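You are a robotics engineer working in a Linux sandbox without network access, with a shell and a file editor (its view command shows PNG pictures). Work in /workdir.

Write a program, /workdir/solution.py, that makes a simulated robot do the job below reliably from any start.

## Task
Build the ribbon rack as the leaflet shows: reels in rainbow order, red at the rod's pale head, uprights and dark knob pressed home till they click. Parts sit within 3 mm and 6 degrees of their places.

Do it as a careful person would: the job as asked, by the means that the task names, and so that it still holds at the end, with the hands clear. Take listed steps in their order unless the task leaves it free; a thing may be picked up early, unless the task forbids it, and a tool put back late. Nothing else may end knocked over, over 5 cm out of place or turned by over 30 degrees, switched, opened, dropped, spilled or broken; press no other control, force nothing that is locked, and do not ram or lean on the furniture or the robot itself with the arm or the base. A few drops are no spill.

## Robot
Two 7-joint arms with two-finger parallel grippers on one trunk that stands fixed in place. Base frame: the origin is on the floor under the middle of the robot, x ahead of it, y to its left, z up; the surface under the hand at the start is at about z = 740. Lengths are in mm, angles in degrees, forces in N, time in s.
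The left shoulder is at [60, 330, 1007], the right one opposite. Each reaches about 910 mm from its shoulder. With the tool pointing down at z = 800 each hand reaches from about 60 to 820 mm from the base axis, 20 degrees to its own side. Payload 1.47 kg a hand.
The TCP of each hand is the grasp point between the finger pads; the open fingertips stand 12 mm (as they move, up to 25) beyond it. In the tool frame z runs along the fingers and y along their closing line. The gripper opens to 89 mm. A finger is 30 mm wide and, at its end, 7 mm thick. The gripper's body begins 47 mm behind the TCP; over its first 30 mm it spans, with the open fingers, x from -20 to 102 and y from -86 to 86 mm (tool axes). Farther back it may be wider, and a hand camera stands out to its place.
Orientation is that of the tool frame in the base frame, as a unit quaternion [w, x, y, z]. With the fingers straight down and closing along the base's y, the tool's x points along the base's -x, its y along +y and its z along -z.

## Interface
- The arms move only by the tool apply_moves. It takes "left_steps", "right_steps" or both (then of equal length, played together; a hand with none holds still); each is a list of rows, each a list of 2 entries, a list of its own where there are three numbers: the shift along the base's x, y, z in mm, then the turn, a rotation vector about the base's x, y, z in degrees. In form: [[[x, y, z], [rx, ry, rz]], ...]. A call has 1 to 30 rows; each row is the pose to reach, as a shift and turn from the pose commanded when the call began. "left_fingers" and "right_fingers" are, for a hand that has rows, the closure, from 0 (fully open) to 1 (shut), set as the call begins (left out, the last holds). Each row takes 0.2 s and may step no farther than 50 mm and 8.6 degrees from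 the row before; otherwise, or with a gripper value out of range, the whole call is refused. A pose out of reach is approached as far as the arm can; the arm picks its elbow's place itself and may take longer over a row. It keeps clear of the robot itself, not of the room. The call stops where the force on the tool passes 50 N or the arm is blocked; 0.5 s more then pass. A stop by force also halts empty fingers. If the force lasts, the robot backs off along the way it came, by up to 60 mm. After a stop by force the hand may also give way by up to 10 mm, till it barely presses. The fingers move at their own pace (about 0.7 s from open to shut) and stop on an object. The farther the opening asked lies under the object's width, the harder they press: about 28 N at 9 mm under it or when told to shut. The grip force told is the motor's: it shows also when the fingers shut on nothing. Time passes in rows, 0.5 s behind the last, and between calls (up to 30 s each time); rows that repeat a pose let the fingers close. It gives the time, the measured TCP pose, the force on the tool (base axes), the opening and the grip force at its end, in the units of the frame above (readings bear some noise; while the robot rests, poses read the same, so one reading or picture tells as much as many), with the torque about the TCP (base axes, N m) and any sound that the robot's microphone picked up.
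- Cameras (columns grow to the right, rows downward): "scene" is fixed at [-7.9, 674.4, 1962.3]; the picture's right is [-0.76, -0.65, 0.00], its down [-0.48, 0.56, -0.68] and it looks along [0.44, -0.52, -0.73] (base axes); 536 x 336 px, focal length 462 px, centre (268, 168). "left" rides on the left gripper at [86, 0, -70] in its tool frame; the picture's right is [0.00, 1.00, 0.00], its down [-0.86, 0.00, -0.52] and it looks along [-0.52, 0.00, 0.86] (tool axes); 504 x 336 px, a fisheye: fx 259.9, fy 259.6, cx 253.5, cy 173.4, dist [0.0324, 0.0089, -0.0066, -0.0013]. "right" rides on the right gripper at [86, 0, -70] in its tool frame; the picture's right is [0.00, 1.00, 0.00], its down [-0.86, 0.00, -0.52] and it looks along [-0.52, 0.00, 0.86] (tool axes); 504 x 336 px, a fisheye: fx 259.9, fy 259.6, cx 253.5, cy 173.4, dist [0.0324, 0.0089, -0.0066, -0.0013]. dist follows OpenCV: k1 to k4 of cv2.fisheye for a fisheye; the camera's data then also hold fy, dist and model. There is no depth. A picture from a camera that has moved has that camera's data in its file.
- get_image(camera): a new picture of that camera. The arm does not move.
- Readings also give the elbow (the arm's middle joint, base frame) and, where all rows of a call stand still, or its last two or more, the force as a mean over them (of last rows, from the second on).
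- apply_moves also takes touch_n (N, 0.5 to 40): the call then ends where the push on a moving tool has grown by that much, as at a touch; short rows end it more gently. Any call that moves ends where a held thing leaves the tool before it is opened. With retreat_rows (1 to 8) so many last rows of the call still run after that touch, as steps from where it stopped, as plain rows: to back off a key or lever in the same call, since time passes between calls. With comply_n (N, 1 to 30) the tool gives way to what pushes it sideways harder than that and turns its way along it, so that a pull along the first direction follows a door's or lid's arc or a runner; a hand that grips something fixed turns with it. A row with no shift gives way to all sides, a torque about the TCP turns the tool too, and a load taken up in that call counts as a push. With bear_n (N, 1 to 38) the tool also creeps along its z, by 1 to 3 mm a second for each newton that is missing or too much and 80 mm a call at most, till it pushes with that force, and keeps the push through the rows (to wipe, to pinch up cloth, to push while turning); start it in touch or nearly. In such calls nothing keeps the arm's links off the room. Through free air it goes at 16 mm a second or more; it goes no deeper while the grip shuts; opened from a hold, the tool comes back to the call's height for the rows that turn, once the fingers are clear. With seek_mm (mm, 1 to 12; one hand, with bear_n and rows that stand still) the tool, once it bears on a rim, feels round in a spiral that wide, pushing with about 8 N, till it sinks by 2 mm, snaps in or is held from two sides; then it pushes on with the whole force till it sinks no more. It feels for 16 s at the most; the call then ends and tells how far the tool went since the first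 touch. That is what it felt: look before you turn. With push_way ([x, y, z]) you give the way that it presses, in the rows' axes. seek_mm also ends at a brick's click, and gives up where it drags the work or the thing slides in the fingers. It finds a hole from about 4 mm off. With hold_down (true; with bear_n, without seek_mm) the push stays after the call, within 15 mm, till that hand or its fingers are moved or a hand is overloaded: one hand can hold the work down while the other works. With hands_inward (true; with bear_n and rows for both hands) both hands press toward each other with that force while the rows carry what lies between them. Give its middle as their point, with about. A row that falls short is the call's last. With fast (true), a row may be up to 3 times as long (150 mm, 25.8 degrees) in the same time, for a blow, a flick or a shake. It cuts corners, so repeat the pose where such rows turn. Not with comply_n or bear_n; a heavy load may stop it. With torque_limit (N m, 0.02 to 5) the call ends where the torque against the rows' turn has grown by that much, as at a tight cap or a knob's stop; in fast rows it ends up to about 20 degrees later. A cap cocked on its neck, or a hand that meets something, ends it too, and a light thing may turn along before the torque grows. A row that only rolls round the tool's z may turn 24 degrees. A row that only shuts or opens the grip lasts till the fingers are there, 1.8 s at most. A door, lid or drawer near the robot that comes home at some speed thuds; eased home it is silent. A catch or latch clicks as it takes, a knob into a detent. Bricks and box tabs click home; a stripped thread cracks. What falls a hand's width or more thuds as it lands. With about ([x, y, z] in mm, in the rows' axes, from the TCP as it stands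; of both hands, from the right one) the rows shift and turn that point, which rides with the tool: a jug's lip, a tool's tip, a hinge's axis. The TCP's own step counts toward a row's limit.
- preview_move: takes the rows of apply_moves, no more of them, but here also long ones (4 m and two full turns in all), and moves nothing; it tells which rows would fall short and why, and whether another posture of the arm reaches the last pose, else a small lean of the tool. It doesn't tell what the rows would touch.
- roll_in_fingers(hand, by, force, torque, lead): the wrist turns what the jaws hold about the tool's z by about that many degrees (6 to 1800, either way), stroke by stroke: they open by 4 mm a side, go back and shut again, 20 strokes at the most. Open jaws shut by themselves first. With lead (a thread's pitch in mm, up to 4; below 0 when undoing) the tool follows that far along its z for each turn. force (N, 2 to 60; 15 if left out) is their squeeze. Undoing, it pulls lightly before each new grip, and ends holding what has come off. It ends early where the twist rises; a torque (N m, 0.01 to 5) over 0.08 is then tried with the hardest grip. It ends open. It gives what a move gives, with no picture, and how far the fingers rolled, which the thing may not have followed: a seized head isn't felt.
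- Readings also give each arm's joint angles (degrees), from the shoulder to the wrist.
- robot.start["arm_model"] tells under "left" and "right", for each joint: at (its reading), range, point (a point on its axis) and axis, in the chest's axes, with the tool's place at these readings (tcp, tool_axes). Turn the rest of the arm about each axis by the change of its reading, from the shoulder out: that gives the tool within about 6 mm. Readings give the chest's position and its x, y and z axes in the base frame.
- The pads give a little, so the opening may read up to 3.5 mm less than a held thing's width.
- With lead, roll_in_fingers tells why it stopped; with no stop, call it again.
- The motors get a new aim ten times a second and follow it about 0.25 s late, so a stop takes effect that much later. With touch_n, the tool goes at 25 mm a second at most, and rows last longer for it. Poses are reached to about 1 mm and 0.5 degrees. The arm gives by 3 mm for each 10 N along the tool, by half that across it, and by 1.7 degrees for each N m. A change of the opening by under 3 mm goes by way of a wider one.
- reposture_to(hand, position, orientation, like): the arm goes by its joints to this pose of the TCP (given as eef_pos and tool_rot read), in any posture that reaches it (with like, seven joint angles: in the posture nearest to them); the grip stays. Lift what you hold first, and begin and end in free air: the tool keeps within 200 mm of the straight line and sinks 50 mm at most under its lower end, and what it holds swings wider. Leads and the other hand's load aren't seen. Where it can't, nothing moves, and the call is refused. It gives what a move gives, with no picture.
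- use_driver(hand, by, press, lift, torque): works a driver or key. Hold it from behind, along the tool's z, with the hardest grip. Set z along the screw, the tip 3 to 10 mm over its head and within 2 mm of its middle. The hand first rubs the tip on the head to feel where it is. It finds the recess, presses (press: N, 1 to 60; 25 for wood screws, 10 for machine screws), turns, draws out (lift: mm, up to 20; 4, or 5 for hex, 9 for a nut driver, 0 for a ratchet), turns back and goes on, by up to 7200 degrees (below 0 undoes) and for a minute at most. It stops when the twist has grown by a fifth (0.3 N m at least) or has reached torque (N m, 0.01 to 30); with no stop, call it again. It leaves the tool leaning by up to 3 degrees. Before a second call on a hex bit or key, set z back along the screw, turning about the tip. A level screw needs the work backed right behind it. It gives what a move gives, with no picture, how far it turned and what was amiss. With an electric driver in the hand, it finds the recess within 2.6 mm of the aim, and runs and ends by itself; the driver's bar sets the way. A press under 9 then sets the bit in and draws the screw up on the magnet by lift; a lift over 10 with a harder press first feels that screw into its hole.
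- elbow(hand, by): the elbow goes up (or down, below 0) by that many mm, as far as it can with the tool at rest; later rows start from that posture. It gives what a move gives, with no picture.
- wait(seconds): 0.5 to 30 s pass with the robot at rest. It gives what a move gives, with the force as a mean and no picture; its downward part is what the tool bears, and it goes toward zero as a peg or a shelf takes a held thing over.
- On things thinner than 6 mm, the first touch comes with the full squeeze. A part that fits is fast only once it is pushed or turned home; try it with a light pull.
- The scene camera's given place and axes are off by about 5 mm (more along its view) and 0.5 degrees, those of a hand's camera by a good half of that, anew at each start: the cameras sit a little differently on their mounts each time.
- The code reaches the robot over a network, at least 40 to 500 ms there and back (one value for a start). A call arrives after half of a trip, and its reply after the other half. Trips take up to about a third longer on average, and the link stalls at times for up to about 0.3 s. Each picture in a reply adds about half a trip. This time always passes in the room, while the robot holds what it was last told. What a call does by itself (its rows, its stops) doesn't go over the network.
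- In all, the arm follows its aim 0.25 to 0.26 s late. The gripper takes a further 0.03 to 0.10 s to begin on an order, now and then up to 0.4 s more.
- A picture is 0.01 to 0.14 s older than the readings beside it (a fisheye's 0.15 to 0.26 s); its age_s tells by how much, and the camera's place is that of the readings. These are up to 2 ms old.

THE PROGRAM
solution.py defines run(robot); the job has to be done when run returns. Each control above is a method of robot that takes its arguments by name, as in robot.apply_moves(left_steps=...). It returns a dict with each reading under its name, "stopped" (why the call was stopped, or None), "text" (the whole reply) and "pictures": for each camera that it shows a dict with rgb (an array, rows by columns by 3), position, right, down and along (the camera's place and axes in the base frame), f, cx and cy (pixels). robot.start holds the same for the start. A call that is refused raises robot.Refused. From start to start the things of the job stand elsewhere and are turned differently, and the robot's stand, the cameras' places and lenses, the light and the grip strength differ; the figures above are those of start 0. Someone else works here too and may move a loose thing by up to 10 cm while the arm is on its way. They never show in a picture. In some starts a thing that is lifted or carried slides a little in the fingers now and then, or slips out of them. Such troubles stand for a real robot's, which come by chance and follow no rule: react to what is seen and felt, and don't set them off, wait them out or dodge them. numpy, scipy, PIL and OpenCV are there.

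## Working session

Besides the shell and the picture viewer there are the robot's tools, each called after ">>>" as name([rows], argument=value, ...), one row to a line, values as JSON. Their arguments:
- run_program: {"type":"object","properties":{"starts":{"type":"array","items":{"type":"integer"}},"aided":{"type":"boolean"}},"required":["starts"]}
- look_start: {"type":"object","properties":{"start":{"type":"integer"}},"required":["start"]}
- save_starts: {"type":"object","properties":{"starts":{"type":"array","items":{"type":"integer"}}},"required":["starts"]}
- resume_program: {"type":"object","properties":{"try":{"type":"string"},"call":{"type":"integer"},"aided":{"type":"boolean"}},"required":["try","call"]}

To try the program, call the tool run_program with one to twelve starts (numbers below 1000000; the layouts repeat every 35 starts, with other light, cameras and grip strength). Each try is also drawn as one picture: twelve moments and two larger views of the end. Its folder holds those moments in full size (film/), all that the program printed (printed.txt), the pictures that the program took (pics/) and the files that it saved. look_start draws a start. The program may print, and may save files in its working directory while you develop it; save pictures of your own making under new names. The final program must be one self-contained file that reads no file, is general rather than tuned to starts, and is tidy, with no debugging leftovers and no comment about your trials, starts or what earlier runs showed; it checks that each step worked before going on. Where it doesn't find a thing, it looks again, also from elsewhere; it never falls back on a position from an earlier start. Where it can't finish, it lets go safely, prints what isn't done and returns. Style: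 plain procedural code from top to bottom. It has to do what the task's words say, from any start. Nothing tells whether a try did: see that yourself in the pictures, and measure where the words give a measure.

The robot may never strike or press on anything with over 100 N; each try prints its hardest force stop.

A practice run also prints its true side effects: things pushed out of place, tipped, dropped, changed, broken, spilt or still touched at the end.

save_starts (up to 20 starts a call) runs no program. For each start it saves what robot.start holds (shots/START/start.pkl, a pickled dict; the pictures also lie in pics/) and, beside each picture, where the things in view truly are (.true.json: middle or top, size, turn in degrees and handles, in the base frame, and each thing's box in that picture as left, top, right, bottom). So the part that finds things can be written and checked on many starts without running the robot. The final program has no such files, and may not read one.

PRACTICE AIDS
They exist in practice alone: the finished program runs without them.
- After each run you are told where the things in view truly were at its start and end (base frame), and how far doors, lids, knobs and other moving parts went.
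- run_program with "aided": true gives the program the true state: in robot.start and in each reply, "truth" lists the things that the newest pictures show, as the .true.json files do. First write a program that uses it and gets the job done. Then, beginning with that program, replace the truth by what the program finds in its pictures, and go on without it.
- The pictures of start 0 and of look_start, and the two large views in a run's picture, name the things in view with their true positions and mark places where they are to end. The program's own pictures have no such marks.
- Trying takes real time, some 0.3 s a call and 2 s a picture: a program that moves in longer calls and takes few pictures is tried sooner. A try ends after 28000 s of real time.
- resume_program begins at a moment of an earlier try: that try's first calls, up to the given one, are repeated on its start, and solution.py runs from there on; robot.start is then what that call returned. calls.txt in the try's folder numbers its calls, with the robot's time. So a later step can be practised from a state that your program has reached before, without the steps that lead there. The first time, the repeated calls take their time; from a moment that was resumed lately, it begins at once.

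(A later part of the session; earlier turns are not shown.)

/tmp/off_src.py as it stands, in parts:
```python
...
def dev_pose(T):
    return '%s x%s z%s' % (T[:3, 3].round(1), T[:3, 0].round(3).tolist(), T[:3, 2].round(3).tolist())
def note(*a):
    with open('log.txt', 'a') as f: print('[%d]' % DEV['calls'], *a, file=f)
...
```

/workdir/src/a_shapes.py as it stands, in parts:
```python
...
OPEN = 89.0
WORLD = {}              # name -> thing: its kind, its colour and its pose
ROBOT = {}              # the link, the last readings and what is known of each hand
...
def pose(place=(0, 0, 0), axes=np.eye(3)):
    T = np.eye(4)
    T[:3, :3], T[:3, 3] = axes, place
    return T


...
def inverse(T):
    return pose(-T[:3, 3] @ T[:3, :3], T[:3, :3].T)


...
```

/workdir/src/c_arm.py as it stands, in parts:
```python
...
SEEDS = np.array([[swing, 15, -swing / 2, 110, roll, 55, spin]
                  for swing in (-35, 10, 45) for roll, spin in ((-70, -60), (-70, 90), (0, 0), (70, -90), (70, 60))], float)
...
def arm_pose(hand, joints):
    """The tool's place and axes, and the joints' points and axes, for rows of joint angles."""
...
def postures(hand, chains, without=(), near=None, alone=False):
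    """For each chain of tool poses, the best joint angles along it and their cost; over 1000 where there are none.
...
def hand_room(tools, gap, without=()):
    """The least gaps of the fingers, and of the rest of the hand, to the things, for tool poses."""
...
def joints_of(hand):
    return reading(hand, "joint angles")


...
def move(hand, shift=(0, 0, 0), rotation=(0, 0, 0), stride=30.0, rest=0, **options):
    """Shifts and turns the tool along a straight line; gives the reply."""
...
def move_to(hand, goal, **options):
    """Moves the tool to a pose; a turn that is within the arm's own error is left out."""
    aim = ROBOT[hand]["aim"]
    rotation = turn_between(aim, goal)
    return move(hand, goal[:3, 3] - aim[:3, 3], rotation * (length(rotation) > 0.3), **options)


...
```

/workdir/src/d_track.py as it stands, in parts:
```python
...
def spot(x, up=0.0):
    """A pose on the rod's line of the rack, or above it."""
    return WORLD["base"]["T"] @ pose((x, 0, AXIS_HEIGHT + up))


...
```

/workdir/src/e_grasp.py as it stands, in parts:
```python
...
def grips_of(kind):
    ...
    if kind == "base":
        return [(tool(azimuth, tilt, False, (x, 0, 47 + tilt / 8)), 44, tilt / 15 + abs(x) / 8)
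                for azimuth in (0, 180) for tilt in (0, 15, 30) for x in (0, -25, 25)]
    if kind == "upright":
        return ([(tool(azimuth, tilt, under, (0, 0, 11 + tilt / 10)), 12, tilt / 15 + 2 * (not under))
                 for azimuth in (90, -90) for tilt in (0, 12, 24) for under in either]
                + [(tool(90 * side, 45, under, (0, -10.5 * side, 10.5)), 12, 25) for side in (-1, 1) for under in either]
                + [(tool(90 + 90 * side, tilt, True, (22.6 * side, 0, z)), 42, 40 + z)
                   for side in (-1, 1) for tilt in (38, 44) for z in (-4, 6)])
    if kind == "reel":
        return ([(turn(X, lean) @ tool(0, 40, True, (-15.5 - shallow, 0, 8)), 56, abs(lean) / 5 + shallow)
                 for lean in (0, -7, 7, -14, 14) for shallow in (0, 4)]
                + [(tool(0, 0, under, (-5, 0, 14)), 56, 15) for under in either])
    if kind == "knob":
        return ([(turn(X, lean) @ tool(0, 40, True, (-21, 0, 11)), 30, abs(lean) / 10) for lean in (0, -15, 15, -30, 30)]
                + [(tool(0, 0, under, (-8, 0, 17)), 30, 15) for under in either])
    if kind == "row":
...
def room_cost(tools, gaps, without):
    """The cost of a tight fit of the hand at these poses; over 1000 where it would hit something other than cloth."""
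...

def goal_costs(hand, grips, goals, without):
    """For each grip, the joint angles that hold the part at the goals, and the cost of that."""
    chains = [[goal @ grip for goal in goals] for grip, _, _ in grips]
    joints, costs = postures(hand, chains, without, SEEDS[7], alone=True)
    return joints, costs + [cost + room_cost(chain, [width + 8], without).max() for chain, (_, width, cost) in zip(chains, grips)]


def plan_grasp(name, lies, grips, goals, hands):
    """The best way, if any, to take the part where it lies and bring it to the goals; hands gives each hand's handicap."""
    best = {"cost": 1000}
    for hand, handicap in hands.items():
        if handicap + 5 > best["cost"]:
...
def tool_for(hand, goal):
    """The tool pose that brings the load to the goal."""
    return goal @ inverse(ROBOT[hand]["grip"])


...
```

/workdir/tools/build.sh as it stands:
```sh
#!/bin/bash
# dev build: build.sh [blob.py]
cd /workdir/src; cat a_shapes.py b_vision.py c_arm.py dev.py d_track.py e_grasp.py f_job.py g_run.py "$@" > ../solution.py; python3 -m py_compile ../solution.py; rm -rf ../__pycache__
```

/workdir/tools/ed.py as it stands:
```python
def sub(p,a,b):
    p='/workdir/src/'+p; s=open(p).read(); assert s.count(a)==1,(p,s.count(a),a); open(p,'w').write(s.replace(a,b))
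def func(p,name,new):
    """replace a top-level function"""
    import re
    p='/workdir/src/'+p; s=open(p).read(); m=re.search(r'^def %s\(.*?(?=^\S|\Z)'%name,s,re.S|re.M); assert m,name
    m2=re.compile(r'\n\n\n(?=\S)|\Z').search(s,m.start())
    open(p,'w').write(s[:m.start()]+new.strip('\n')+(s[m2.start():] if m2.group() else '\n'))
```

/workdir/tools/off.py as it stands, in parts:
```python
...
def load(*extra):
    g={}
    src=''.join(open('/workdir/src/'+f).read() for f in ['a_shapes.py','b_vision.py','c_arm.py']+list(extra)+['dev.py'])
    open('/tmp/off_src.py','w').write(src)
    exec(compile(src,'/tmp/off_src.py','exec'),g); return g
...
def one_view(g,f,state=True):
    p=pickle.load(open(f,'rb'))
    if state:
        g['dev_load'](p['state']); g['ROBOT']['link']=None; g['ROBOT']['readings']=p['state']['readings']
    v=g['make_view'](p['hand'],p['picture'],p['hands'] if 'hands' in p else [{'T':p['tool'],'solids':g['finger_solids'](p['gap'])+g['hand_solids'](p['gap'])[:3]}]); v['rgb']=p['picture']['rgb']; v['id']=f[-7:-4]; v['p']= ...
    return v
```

>>> resume_program(try="021_start65", call=266, aided=true)

```text
start 65: the program ran to its end; ended at 676 s after 82 calls; force stops 0; side effects: none; picture: runs/026_start65/film.png
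truly, at the start (base frame, mm): ribbon rack base middle [681.0, 23.0, 769.0], turned -103.0 degrees; ribbon rod middle [552.0, 261.0, 774.0], turned 0.0 degrees; red ribbon reel middle [576.0, -283.0, 761.0], turned -69.0 degrees; orange ribbon reel middle [525.0, 4.0, 761.0], turned 143.0 degrees; yellow ribbon reel middle [723.0, -150.0, 761.0], turned -90.0 degrees; green ribbon reel middle [478.0, -148.0, 761.0], turned 162.0 degrees; blue ribbon reel middle [701.0, -241.0, 761.0], turned 103.0 degrees; purple ribbon reel middle [597.0, -151.0, 761.0], turned -167.0 degrees; walnut upright middle [723.0, 328.0, 790.0], turned -90.0 degrees; walnut upright middle [723.0, 272.0, 790.0], turned -90.0 degrees; walnut end knob middle [455.0, 78.0, 755.0], turned -82.0 degrees; rod cradle middle [553.0, 270.0, 762.0], turned -90.0 degrees; grey project board middle [623.0, 50.0, 744.0], turned -90.0 degrees; upright holder middle [723.0, 300.0, 758.0], turned -90.0 degrees
truly, at the end (base frame, mm): ribbon rack base middle [681.0, 23.0, 769.0], turned -103.0 degrees; ribbon rod middle [552.0, 261.0, 774.0], turned 0.0 degrees; red ribbon reel middle [752.0, -8.0, 777.0], turned -108.0 degrees; orange ribbon reel middle [692.0, 67.0, 808.0], turned 167.0 degrees; yellow ribbon reel middle [686.0, 42.0, 808.0], turned 167.0 degrees; green ribbon reel middle [680.0, 16.0, 807.0], turned 167.0 degrees; blue ribbon reel middle [673.0, -10.0, 807.0], turned 167.0 degrees; purple ribbon reel middle [597.0, -151.0, 761.0], turned -167.0 degrees; walnut upright middle [701.0, 106.0, 792.0], turned -103.0 degrees; walnut upright middle [662.0, -59.0, 792.0], turned -104.0 degrees; walnut end knob middle [455.0, 78.0, 755.0], turned -82.0 degrees; rod cradle middle [553.0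, 270.0, 762.0], turned -90.0 degrees; pink baby t-shirt middle [677.0, -446.0, 773.0]
Trouble with the blue: the blue is not where it was
The ribbon rack is built.
```

>>> resume_program(try="021_start64", call=53, aided=true)

```text
start 64: the program ran to its end; ended at 770 s after 239 calls; force stops 0; side effects: none; picture: runs/027_start64/film.png
truly, at the start (base frame, mm): ribbon rack base middle [678.0, 194.0, 769.0], turned -112.0 degrees; ribbon rod middle [552.0, 361.0, 774.0], turned 0.0 degrees; red ribbon reel middle [558.0, -231.0, 758.0], turned -98.0 degrees; orange ribbon reel middle [538.0, 110.0, 761.0], turned -90.0 degrees; yellow ribbon reel middle [723.0, -50.0, 761.0], turned -90.0 degrees; green ribbon reel middle [516.0, -49.0, 761.0], turned -8.0 degrees; blue ribbon reel middle [697.0, -180.0, 761.0], turned 106.0 degrees; purple ribbon reel middle [601.0, -76.0, 761.0], turned -168.0 degrees; walnut upright middle [723.0, 428.0, 790.0], turned -90.0 degrees; walnut upright middle [723.0, 372.0, 790.0], turned -90.0 degrees; walnut end knob middle [475.0, 75.0, 758.0], turned 139.0 degrees; rod cradle middle [553.0, 370.0, 762.0], turned -90.0 degrees; grey project board middle [623.0, 150.0, 744.0], turned -90.0 degrees
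truly, at the end (base frame, mm): ribbon rack base middle [678.0, 194.0, 769.0], turned -112.0 degrees; ribbon rod middle [552.0, 361.0, 774.0], turned 0.0 degrees; red ribbon reel middle [558.0, -231.0, 758.0], turned -98.0 degrees; orange ribbon reel middle [538.0, 110.0, 761.0], turned -90.0 degrees; yellow ribbon reel middle [723.0, -50.0, 761.0], turned -90.0 degrees; green ribbon reel middle [516.0, -49.0, 761.0], turned -8.0 degrees; blue ribbon reel middle [697.0, -180.0, 761.0], turned 106.0 degrees; purple ribbon reel middle [601.0, -76.0, 761.0], turned -168.0 degrees; walnut upright middle [592.0, 27.0, 755.0], turned 180.0 degrees; walnut upright middle [723.0, 372.0, 790.0], turned -90.0 degrees; walnut end knob middle [475.0, 75.0, 758.0], turned 139.0 degrees; rod cradle middle [553.0, 370.0, 762.0], turned -90.0 degrees; pink baby t-shirt middle [677.0, -346.0, 773.0]; grey project board middle [623.0, 150.0, 744.0], turned -90.0 degrees
Trouble with the upright 2: the upright 2 is not where it was
Trouble with the upright 2: no hand could take the upright 2 where it lay
Trouble with the upright 2: no hand could take the upright 2 where it lay
Trouble with the upright 2: no hand could take the upright 2 where it lay
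Trouble with the upright 2: the upright 2 lies badly in the fingers
Trouble with the upright 2: the upright 2 lies badly in the fingers
Trouble with the upright 2: the upright 2 lies badly in the fingers
Trouble with the upright 2: the upright 2 lies badly in the fingers
Trouble with the upright 2: the upright 2 lies badly in the fingers
Not done: fit_upright (upright 2); the upright 2 lies badly in the fingers.
```

>>> resume_program(try="021_start67", call=146, aided=true)

```text
start 67: the program ran to its end; ended at 594 s after 84 calls; force stops 0; side effects: none; picture: runs/028_start67/film.png
truly, at the start (base frame, mm): ribbon rack base middle [663.0, 50.0, 769.0], turned -90.0 degrees; ribbon rod middle [552.0, 261.0, 774.0], turned 0.0 degrees; red ribbon reel middle [600.0, -278.0, 761.0], turned 118.0 degrees; orange ribbon reel middle [447.0, -24.0, 758.0], turned -65.0 degrees; yellow ribbon reel middle [728.0, -114.0, 761.0], turned -173.0 degrees; green ribbon reel middle [467.0, -205.0, 761.0], turned -170.0 degrees; blue ribbon reel middle [778.0, -289.0, 761.0], turned 46.0 degrees; purple ribbon reel middle [604.0, -165.0, 761.0], turned -105.0 degrees; walnut upright middle [723.0, 328.0, 790.0], turned -90.0 degrees; walnut upright middle [723.0, 272.0, 790.0], turned -90.0 degrees; walnut end knob middle [487.0, -92.0, 758.0], turned -93.0 degrees; yellow baby t-shirt middle [676.0, 555.0, 772.0]
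truly, at the end (base frame, mm): ribbon rack base middle [663.0, 50.0, 769.0], turned -90.0 degrees; ribbon rod middle [552.0, 261.0, 774.0], turned 0.0 degrees; red ribbon reel middle [600.0, -278.0, 761.0], turned 118.0 degrees; orange ribbon reel middle [447.0, -24.0, 758.0], turned -65.0 degrees; yellow ribbon reel middle [728.0, -114.0, 761.0], turned -173.0 degrees; green ribbon reel middle [467.0, -205.0, 761.0], turned -170.0 degrees; blue ribbon reel middle [778.0, -289.0, 761.0], turned 46.0 degrees; purple ribbon reel middle [604.0, -165.0, 761.0], turned -105.0 degrees; walnut upright middle [664.0, -35.0, 792.0], turned -90.0 degrees; walnut upright middle [786.0, 56.0, 786.0], turned -89.0 degrees; walnut end knob middle [487.0, -92.0, 758.0], turned -93.0 degrees; rod cradle middle [553.0, 270.0, 762.0], turned -90.0 degrees; pink baby t-shirt middle [677.0, -446.0, 773.0]
Trouble with the upright 1: the upright 1 is not where it was
Trouble with the upright 1: no hand could take the upright 1 where it lay
The ribbon rack is built.
```

>>> resume_program(try="021_start63", call=387, aided=true)

```text
start 63: the program ran to its end; ended at 1166 s after 145 calls; force stops 0; side effects: none; picture: runs/029_start63/film.png
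truly, at the start (base frame, mm): ribbon rack base middle [669.0, 70.0, 769.0], turned -111.0 degrees; ribbon rod middle [552.0, 261.0, 774.0], turned 0.0 degrees; red ribbon reel middle [570.0, -308.0, 761.0], turned 108.0 degrees; orange ribbon reel middle [483.0, 6.0, 761.0], turned -163.0 degrees; yellow ribbon reel middle [706.0, -154.0, 761.0], turned 13.0 degrees; green ribbon reel middle [497.0, -175.0, 761.0], turned 52.0 degrees; blue ribbon reel middle [678.0, -318.0, 760.0], turned 164.0 degrees; purple ribbon reel middle [628.0, -140.0, 761.0], turned -90.0 degrees; walnut upright middle [723.0, 328.0, 790.0], turned -90.0 degrees; walnut upright middle [723.0, 272.0, 790.0], turned -90.0 degrees; walnut end knob middle [473.0, -72.0, 758.0], turned -79.0 degrees; rod cradle middle [553.0, 270.0, 762.0], turned -90.0 degrees; grey project board middle [623.0, 50.0, 744.0], turned -90.0 degrees; pink baby t-shirt middle [677.0, -446.0, 773.0]; upright holder middle [723.0, 300.0, 758.0], turned -90.0 degrees
truly, at the end (base frame, mm): ribbon rack base middle [670.0, 72.0, 769.0], turned -110.0 degrees; ribbon rod middle [700.0, 154.0, 809.0], turned 161.0 degrees; red ribbon reel middle [673.0, 81.0, 807.0], turned 160.0 degrees; orange ribbon reel middle [664.0, 58.0, 807.0], turned 160.0 degrees; yellow ribbon reel middle [780.0, 32.0, 778.0], turned 176.0 degrees; green ribbon reel middle [655.0, 33.0, 807.0], turned -20.0 degrees; blue ribbon reel middle [768.0, -8.0, 761.0], turned 70.0 degrees; purple ribbon reel middle [646.0, 10.0, 807.0], turned 160.0 degrees; walnut upright middle [699.0, 152.0, 792.0], turned -110.0 degrees; walnut upright middle [641.0, -8.0, 792.0], turned -110.0 degrees; walnut end knob middle [473.0, -72.0, 758.0],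 turned -79.0 degrees; rod cradle middle [551.0, 270.0, 762.0], turned -92.0 degrees; pink baby t-shirt middle [677.0, -446.0, 773.0]
Trouble with the rod: the rod is not where it was
Trouble with the rod: no hand could take the rod where it lay
Trouble with the rod: no hand could take the rod where it lay
Trouble with the rod: no hand could take the rod where it lay
The ribbon rack is built.
```

```bash
cd /workdir; grep "refused" runs/026_start65/log.txt | head -3 | cut -c1-330; grep "drag " runs/027_start64/log.txt runs/029_start63/log.txt| cut -c1-150; sed -n '/^\[16[0-9]\] plan/,$p' runs/027_start64/log.txt | head -14 | cut -c1-200; ls runs/027_start64/v1[678]*
python3 - <<'EOF'
import sys; sys.path.insert(0,'/workdir/tools')
from off import *
import numpy as np
g=load('d_track.py','e_grasp.py'); G=type('G',(),{'__getattr__':lambda s,k:g[k]})()
import glob
for f in sorted(glob.glob('/workdir/runs/027_start64/v1[78]*.pkl')):
    v=one_view(g,f); R=g['ROBOT']
    if R['left']['load']:
        T=G.tool_for('left',G.spot(85)); print(f[-8:],G.dev_pose(G.inverse(R['left']['grip'])),[ (k,np.round(G.hand_room([T],42,set(g['WORLD'])-{k}),1).ravel().tolist()) for k in('base','holder','board','upright 1','cradle','rod')])
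EOF
```

```text
[310] refused right [ 112.5 -158.2  881.1] x[0.669, 0.229, 0.707] z[0.669, 0.229, -0.707] [ 66. -18.  73. 164. 150. -48. -38.] it found no way there; nothing moved
[311] refused right [ 112.5 -158.2  881.1] x[0.669, 0.229, 0.707] z[0.669, 0.229, -0.707] [ 66. -18.  73. 164. 150. -48. -38.] it found no way there; nothing moved
[312] refused right [ 112.5 -158.2  881.1] x[0.669, 0.229, 0.707] z[0.669, 0.229, -0.707] [ 66. -18.  73. 164. 150. -48. -38.] it found no way there; nothing moved
runs/027_start64/log.txt:[74] drag upright 2 [779.86 190.2  762.06] [-25.  -43.3   0. ] left
runs/027_start64/log.txt:[101] drag upright 2 [773.14 169.99 761.9 ] [-25.  -43.3   0. ] left
runs/029_start63/log.txt:[408] drag rod [851.31 310.12 766.89] [21.65 12.5   0.  ] left
runs/029_start63/log.txt:[436] drag rod [847.69 319.99 767.24] [21.65 12.5   0.  ] left
[162] plan upright 2 57.3 left 42
[168] fit upright 2 q 0.74 1 by [-0.31  0.3   0.61] [ 0.   -0.01  0.  ]
[172] closed F[ 0.4 -0.8  0.6] T[-0.03  0.   -0.02] gap 42.1 [0.09 0.42 0.63]
[177] fit base q 0.89 1 by [ 0.21  0.56 -0.48] [ 0.   0.  -0.1]
[177] fit upright 2 q 0.76 1 by [ 0.99 -0.09  1.37] [ 1.2  -0.49  0.  ]
[177] TROUBLE upright 2 the upright 2 lies badly in the fingers
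[182] fit cradle q 0.62 1 by [-0.18 -0.04 -0.12] [ 0.02 -0.01 -0.03]
[182] fit base q 0.82 1 by [-0.16 -0.26 -0.31] [-0.07  0.02  0.11]
[182] fit red q 0.82 1 by [ 0.6   0.08 -0.49] [-0.03  0.    0.  ]
[182] fit orange q 0.86 1 by [0.11 0.1  0.04] [ 0.06 -0.   -0.  ]
[182] fit yellow q 0.86 1 by [ 0.02  0.25 -0.21] [ 0.03 -0.02  0.  ]
[182] fit green q 0.82 1 by [0.31 0.11 0.07] [ 0.02  0.01 -0.  ]
[182] fit blue q 0.85 1 by [0.39 0.1  0.03] [-0.01 -0.04  0.  ]
[182] fit purple q 0.82 1 by [0.26 0.11 0.1 ] [ 0.03 -0.01  0.  ]
runs/027_start64/v162.pkl
runs/027_start64/v168.pkl
runs/027_start64/v176.pkl
runs/027_start64/v177.pkl
runs/027_start64/v182.pkl
runs/027_start64/v186.pkl
runs/027_start64/v187.pkl
v176.pkl [-23.2  -0.1  -4.1] x[-0.788, -0.005, -0.616] z[0.616, 0.0, -0.788] [('base', [-1.2, 6.6]), ('holder', [30.0, 30.0]), ('board', [27.3, 30.0]), ('upright 1', [30.0, 30.0]), ('cradle', [30.0, 30.0]), ('rod', [30.0, 30.0])]
v177.pkl [-23.2  -0.1  -4.1] x[-0.788, -0.005, -0.616] z[0.616, 0.0, -0.788] [('base', [-1.2, 6.6]), ('holder', [30.0, 30.0]), ('board', [27.3, 30.0]), ('upright 1', [30.0, 30.0]), ('cradle', [30.0, 30.0]), ('rod', [30.0, 30.0])]
v182.pkl [-23.6   0.8  -4.9] x[-0.802, -0.005, -0.598] z[0.598, 0.0, -0.802] [('base', [-1.8, 9.0]), ('holder', [30.0, 30.0]), ('board', [26.0, 30.0]), ('upright 1', [30.0, 30.0]), ('cradle', [30.0, 30.0]), ('rod', [30.0, 30.0])]
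v186.pkl [-23.6   0.8  -4.9] x[-0.802, -0.005, -0.598] z[0.598, 0.0, -0.802] [('base', [-1.8, 9.0]), ('holder', [30.0, 30.0]), ('board', [25.6, 30.0]), ('upright 1', [30.0, 30.0]), ('cradle', [30.0, 30.0]), ('rod', [30.0, 30.0])]
v187.pkl [-23.6   0.8  -4.9] x[-0.802, -0.005, -0.598] z[0.598, 0.0, -0.802] [('base', [-1.8, 9.0]), ('holder', [30.0, 30.0]), ('board', [25.6, 30.0]), ('upright 1', [30.0, 30.0]), ('cradle', [30.0, 30.0]), ('rod', [30.0, 30.0])]
```

```bash
cd /workdir; cat > /tmp/e8.py <<'EOF'
import sys; sys.path.insert(0,'/workdir/tools')
from ed import *
func('e_grasp.py','goal_costs','''
def goal_costs(hand, grips, goals, without):
    """For each grip, the joint angles that hold the part at the goals, and the cost of that."""
    chains = [[goal @ grip for goal in goals] for grip, _, _ in grips]
    joints, costs = postures(hand, chains, without, SEEDS[7], alone=True)
    all_but_base = without + [name for name in WORLD if name != "base"]
    for i, (chain, (_, width, cost)) in enumerate(zip(chains, grips)):
        grazes = hand_room(chain, width, all_but_base)[0].min() < 1.2
        costs[i] += cost + room_cost(chain, [width + 8], without).max() + 1000 * grazes
    return joints, costs
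''')
sub('e_grasp.py','for tilt in (38, 44) for z in (-4, 6)])','for tilt in (38, 44) for z in (-4, 8)])')
EOF
python3 /tmp/e8.py; cat src/t_drop.py; export OMP_NUM_THREADS=1 OPENBLAS_NUM_THREADS=1; (timeout 560 python3 tools/dry.py 0 5 9 12 > /tmp/o1 2>&1 &  timeout 560 python3 tools/dry.py 17 20 29 33 > /tmp/o2 2>&1; wait); cat /tmp/o1 /tmp/o2 | cut -c1-330
```

```text
import random
_swing = swing
DROPS = {'rng': None, 'done': set(), 'p': {'reel': .5, 'upright': .5, 'rod': .6, 'knob': .7, 'base': .5}}
def dev_drop(hand):
    name = ROBOT[hand]['load']; w = ROBOT[hand]['width']
    note('DROP', name, dev_pose(WORLD[name]['T']))
    move(hand, rest=2, gap=min(OPEN, w + 12)); move(hand, rest=3, gap=max(0, w - 14))
def swing(hand, goal, joints):
    name = ROBOT[hand]['load']
    if name and name not in DROPS['done']:
        rng = DROPS['rng'] = DROPS['rng'] or random.Random(str(ROBOT['link'].start['left_joint angles']) + str(WORLD['red']['T'][0, 3]))
        DROPS['done'].add(name)
        if rng.random() < DROPS['p'][WORLD[name]['kind']]:
            f = min(1, rng.uniform(0, 1.3))
            mid = joints_of(hand) + f * (joints - joints_of(hand)); place, R = arm_pose(hand, mid[None])[:2]
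            _swing(hand, pose(place[0], R[0]), mid); dev_drop(hand)
            return False
    return _swing(hand, goal, joints)
0 40s [] cost>35: {} high: {'red': (2, 205)} swings 57
5 41s [] cost>35: {} high: {'yellow': (2, 187)} swings 56
9 49s [] cost>35: {} high: {} swings 58
12 39s [] cost>35: {} high: {'yellow': (2, 192)} swings 50
upright {'far': 409.4, 'top': 150.6, 'swings': 1.5, 'deg': 25.7, 'minx': 674.7}
reel {'far': 475.9, 'top': 143.3, 'swings': 1.8, 'deg': 132.3, 'minx': 586.4}
rod {'far': 364.8, 'top': 111.3, 'swings': 1.0, 'deg': 30.6, 'minx': 565.3}
knob {'far': 411.4, 'top': 103.7, 'swings': 1.0, 'deg': 92.6, 'minx': 503.2}
17 44s [] cost>35: {} high: {'yellow': (2, 184)} swings 57
20 30s [] cost>35: {} high: {'yellow': (2, 203)} swings 56
29 28s [] cost>35: {} high: {} swings 55
33 49s [] cost>35: {} high: {'yellow': (2, 192)} swings 59
upright {'far': 396.9, 'top': 152.7, 'swings': 1.6, 'deg': 23.5, 'minx': 651.0}
reel {'far': 507.8, 'top': 144.5, 'swings': 1.9, 'deg': 113.7, 'minx': 560.0}
rod {'far': 379.9, 'top': 111.2, 'swings': 1.0, 'deg': 31.6, 'minx': 553.0}
knob {'far': 439.8, 'top': 103.7, 'swings': 1.0, 'deg': 97.6, 'minx': 454.3}
```

```bash
cd /workdir; cat > src/t_drop3.py <<'EOF'


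import random
_swing = swing
DROPS = {'rng': None, 'done': set(), 'p': {'reel': .25, 'upright': .25, 'rod': .35, 'knob': .4, 'base': .3}}
def swing(hand, goal, joints):
    name = ROBOT[hand]['load']
    if name and name not in DROPS['done']:
        rng = DROPS['rng'] = DROPS['rng'] or random.Random(str(ROBOT['link'].start['left_joint angles']) + str(WORLD['red']['T'][0, 3]))
        if rng.random() < .7:
            DROPS['done'].add(name)
            if rng.random() < DROPS['p'][WORLD[name]['kind']] * 1.15:
                f = rng.uniform(0, .85); now = joints_of(hand); w = ROBOT[hand]['width']
                mids = np.array([now + u * (joints - now) for u in (f, f + .15)]); place, R = arm_pose(hand, mids)[:2]
                _swing(hand, pose(place[0], R[0]), mids[0])
                note('DROP', name, dev_pose(WORLD[name]['T']))
                move_to(hand, pose(place[1], R[1]), gap=min(OPEN, w + 12), rest=1); move(hand, rest=3, gap=max(0, w - 14))
                return False
    return _swing(hand, goal, joints)
EOF
tools/build.sh t_drop3.py
```

```text
(no output)
```

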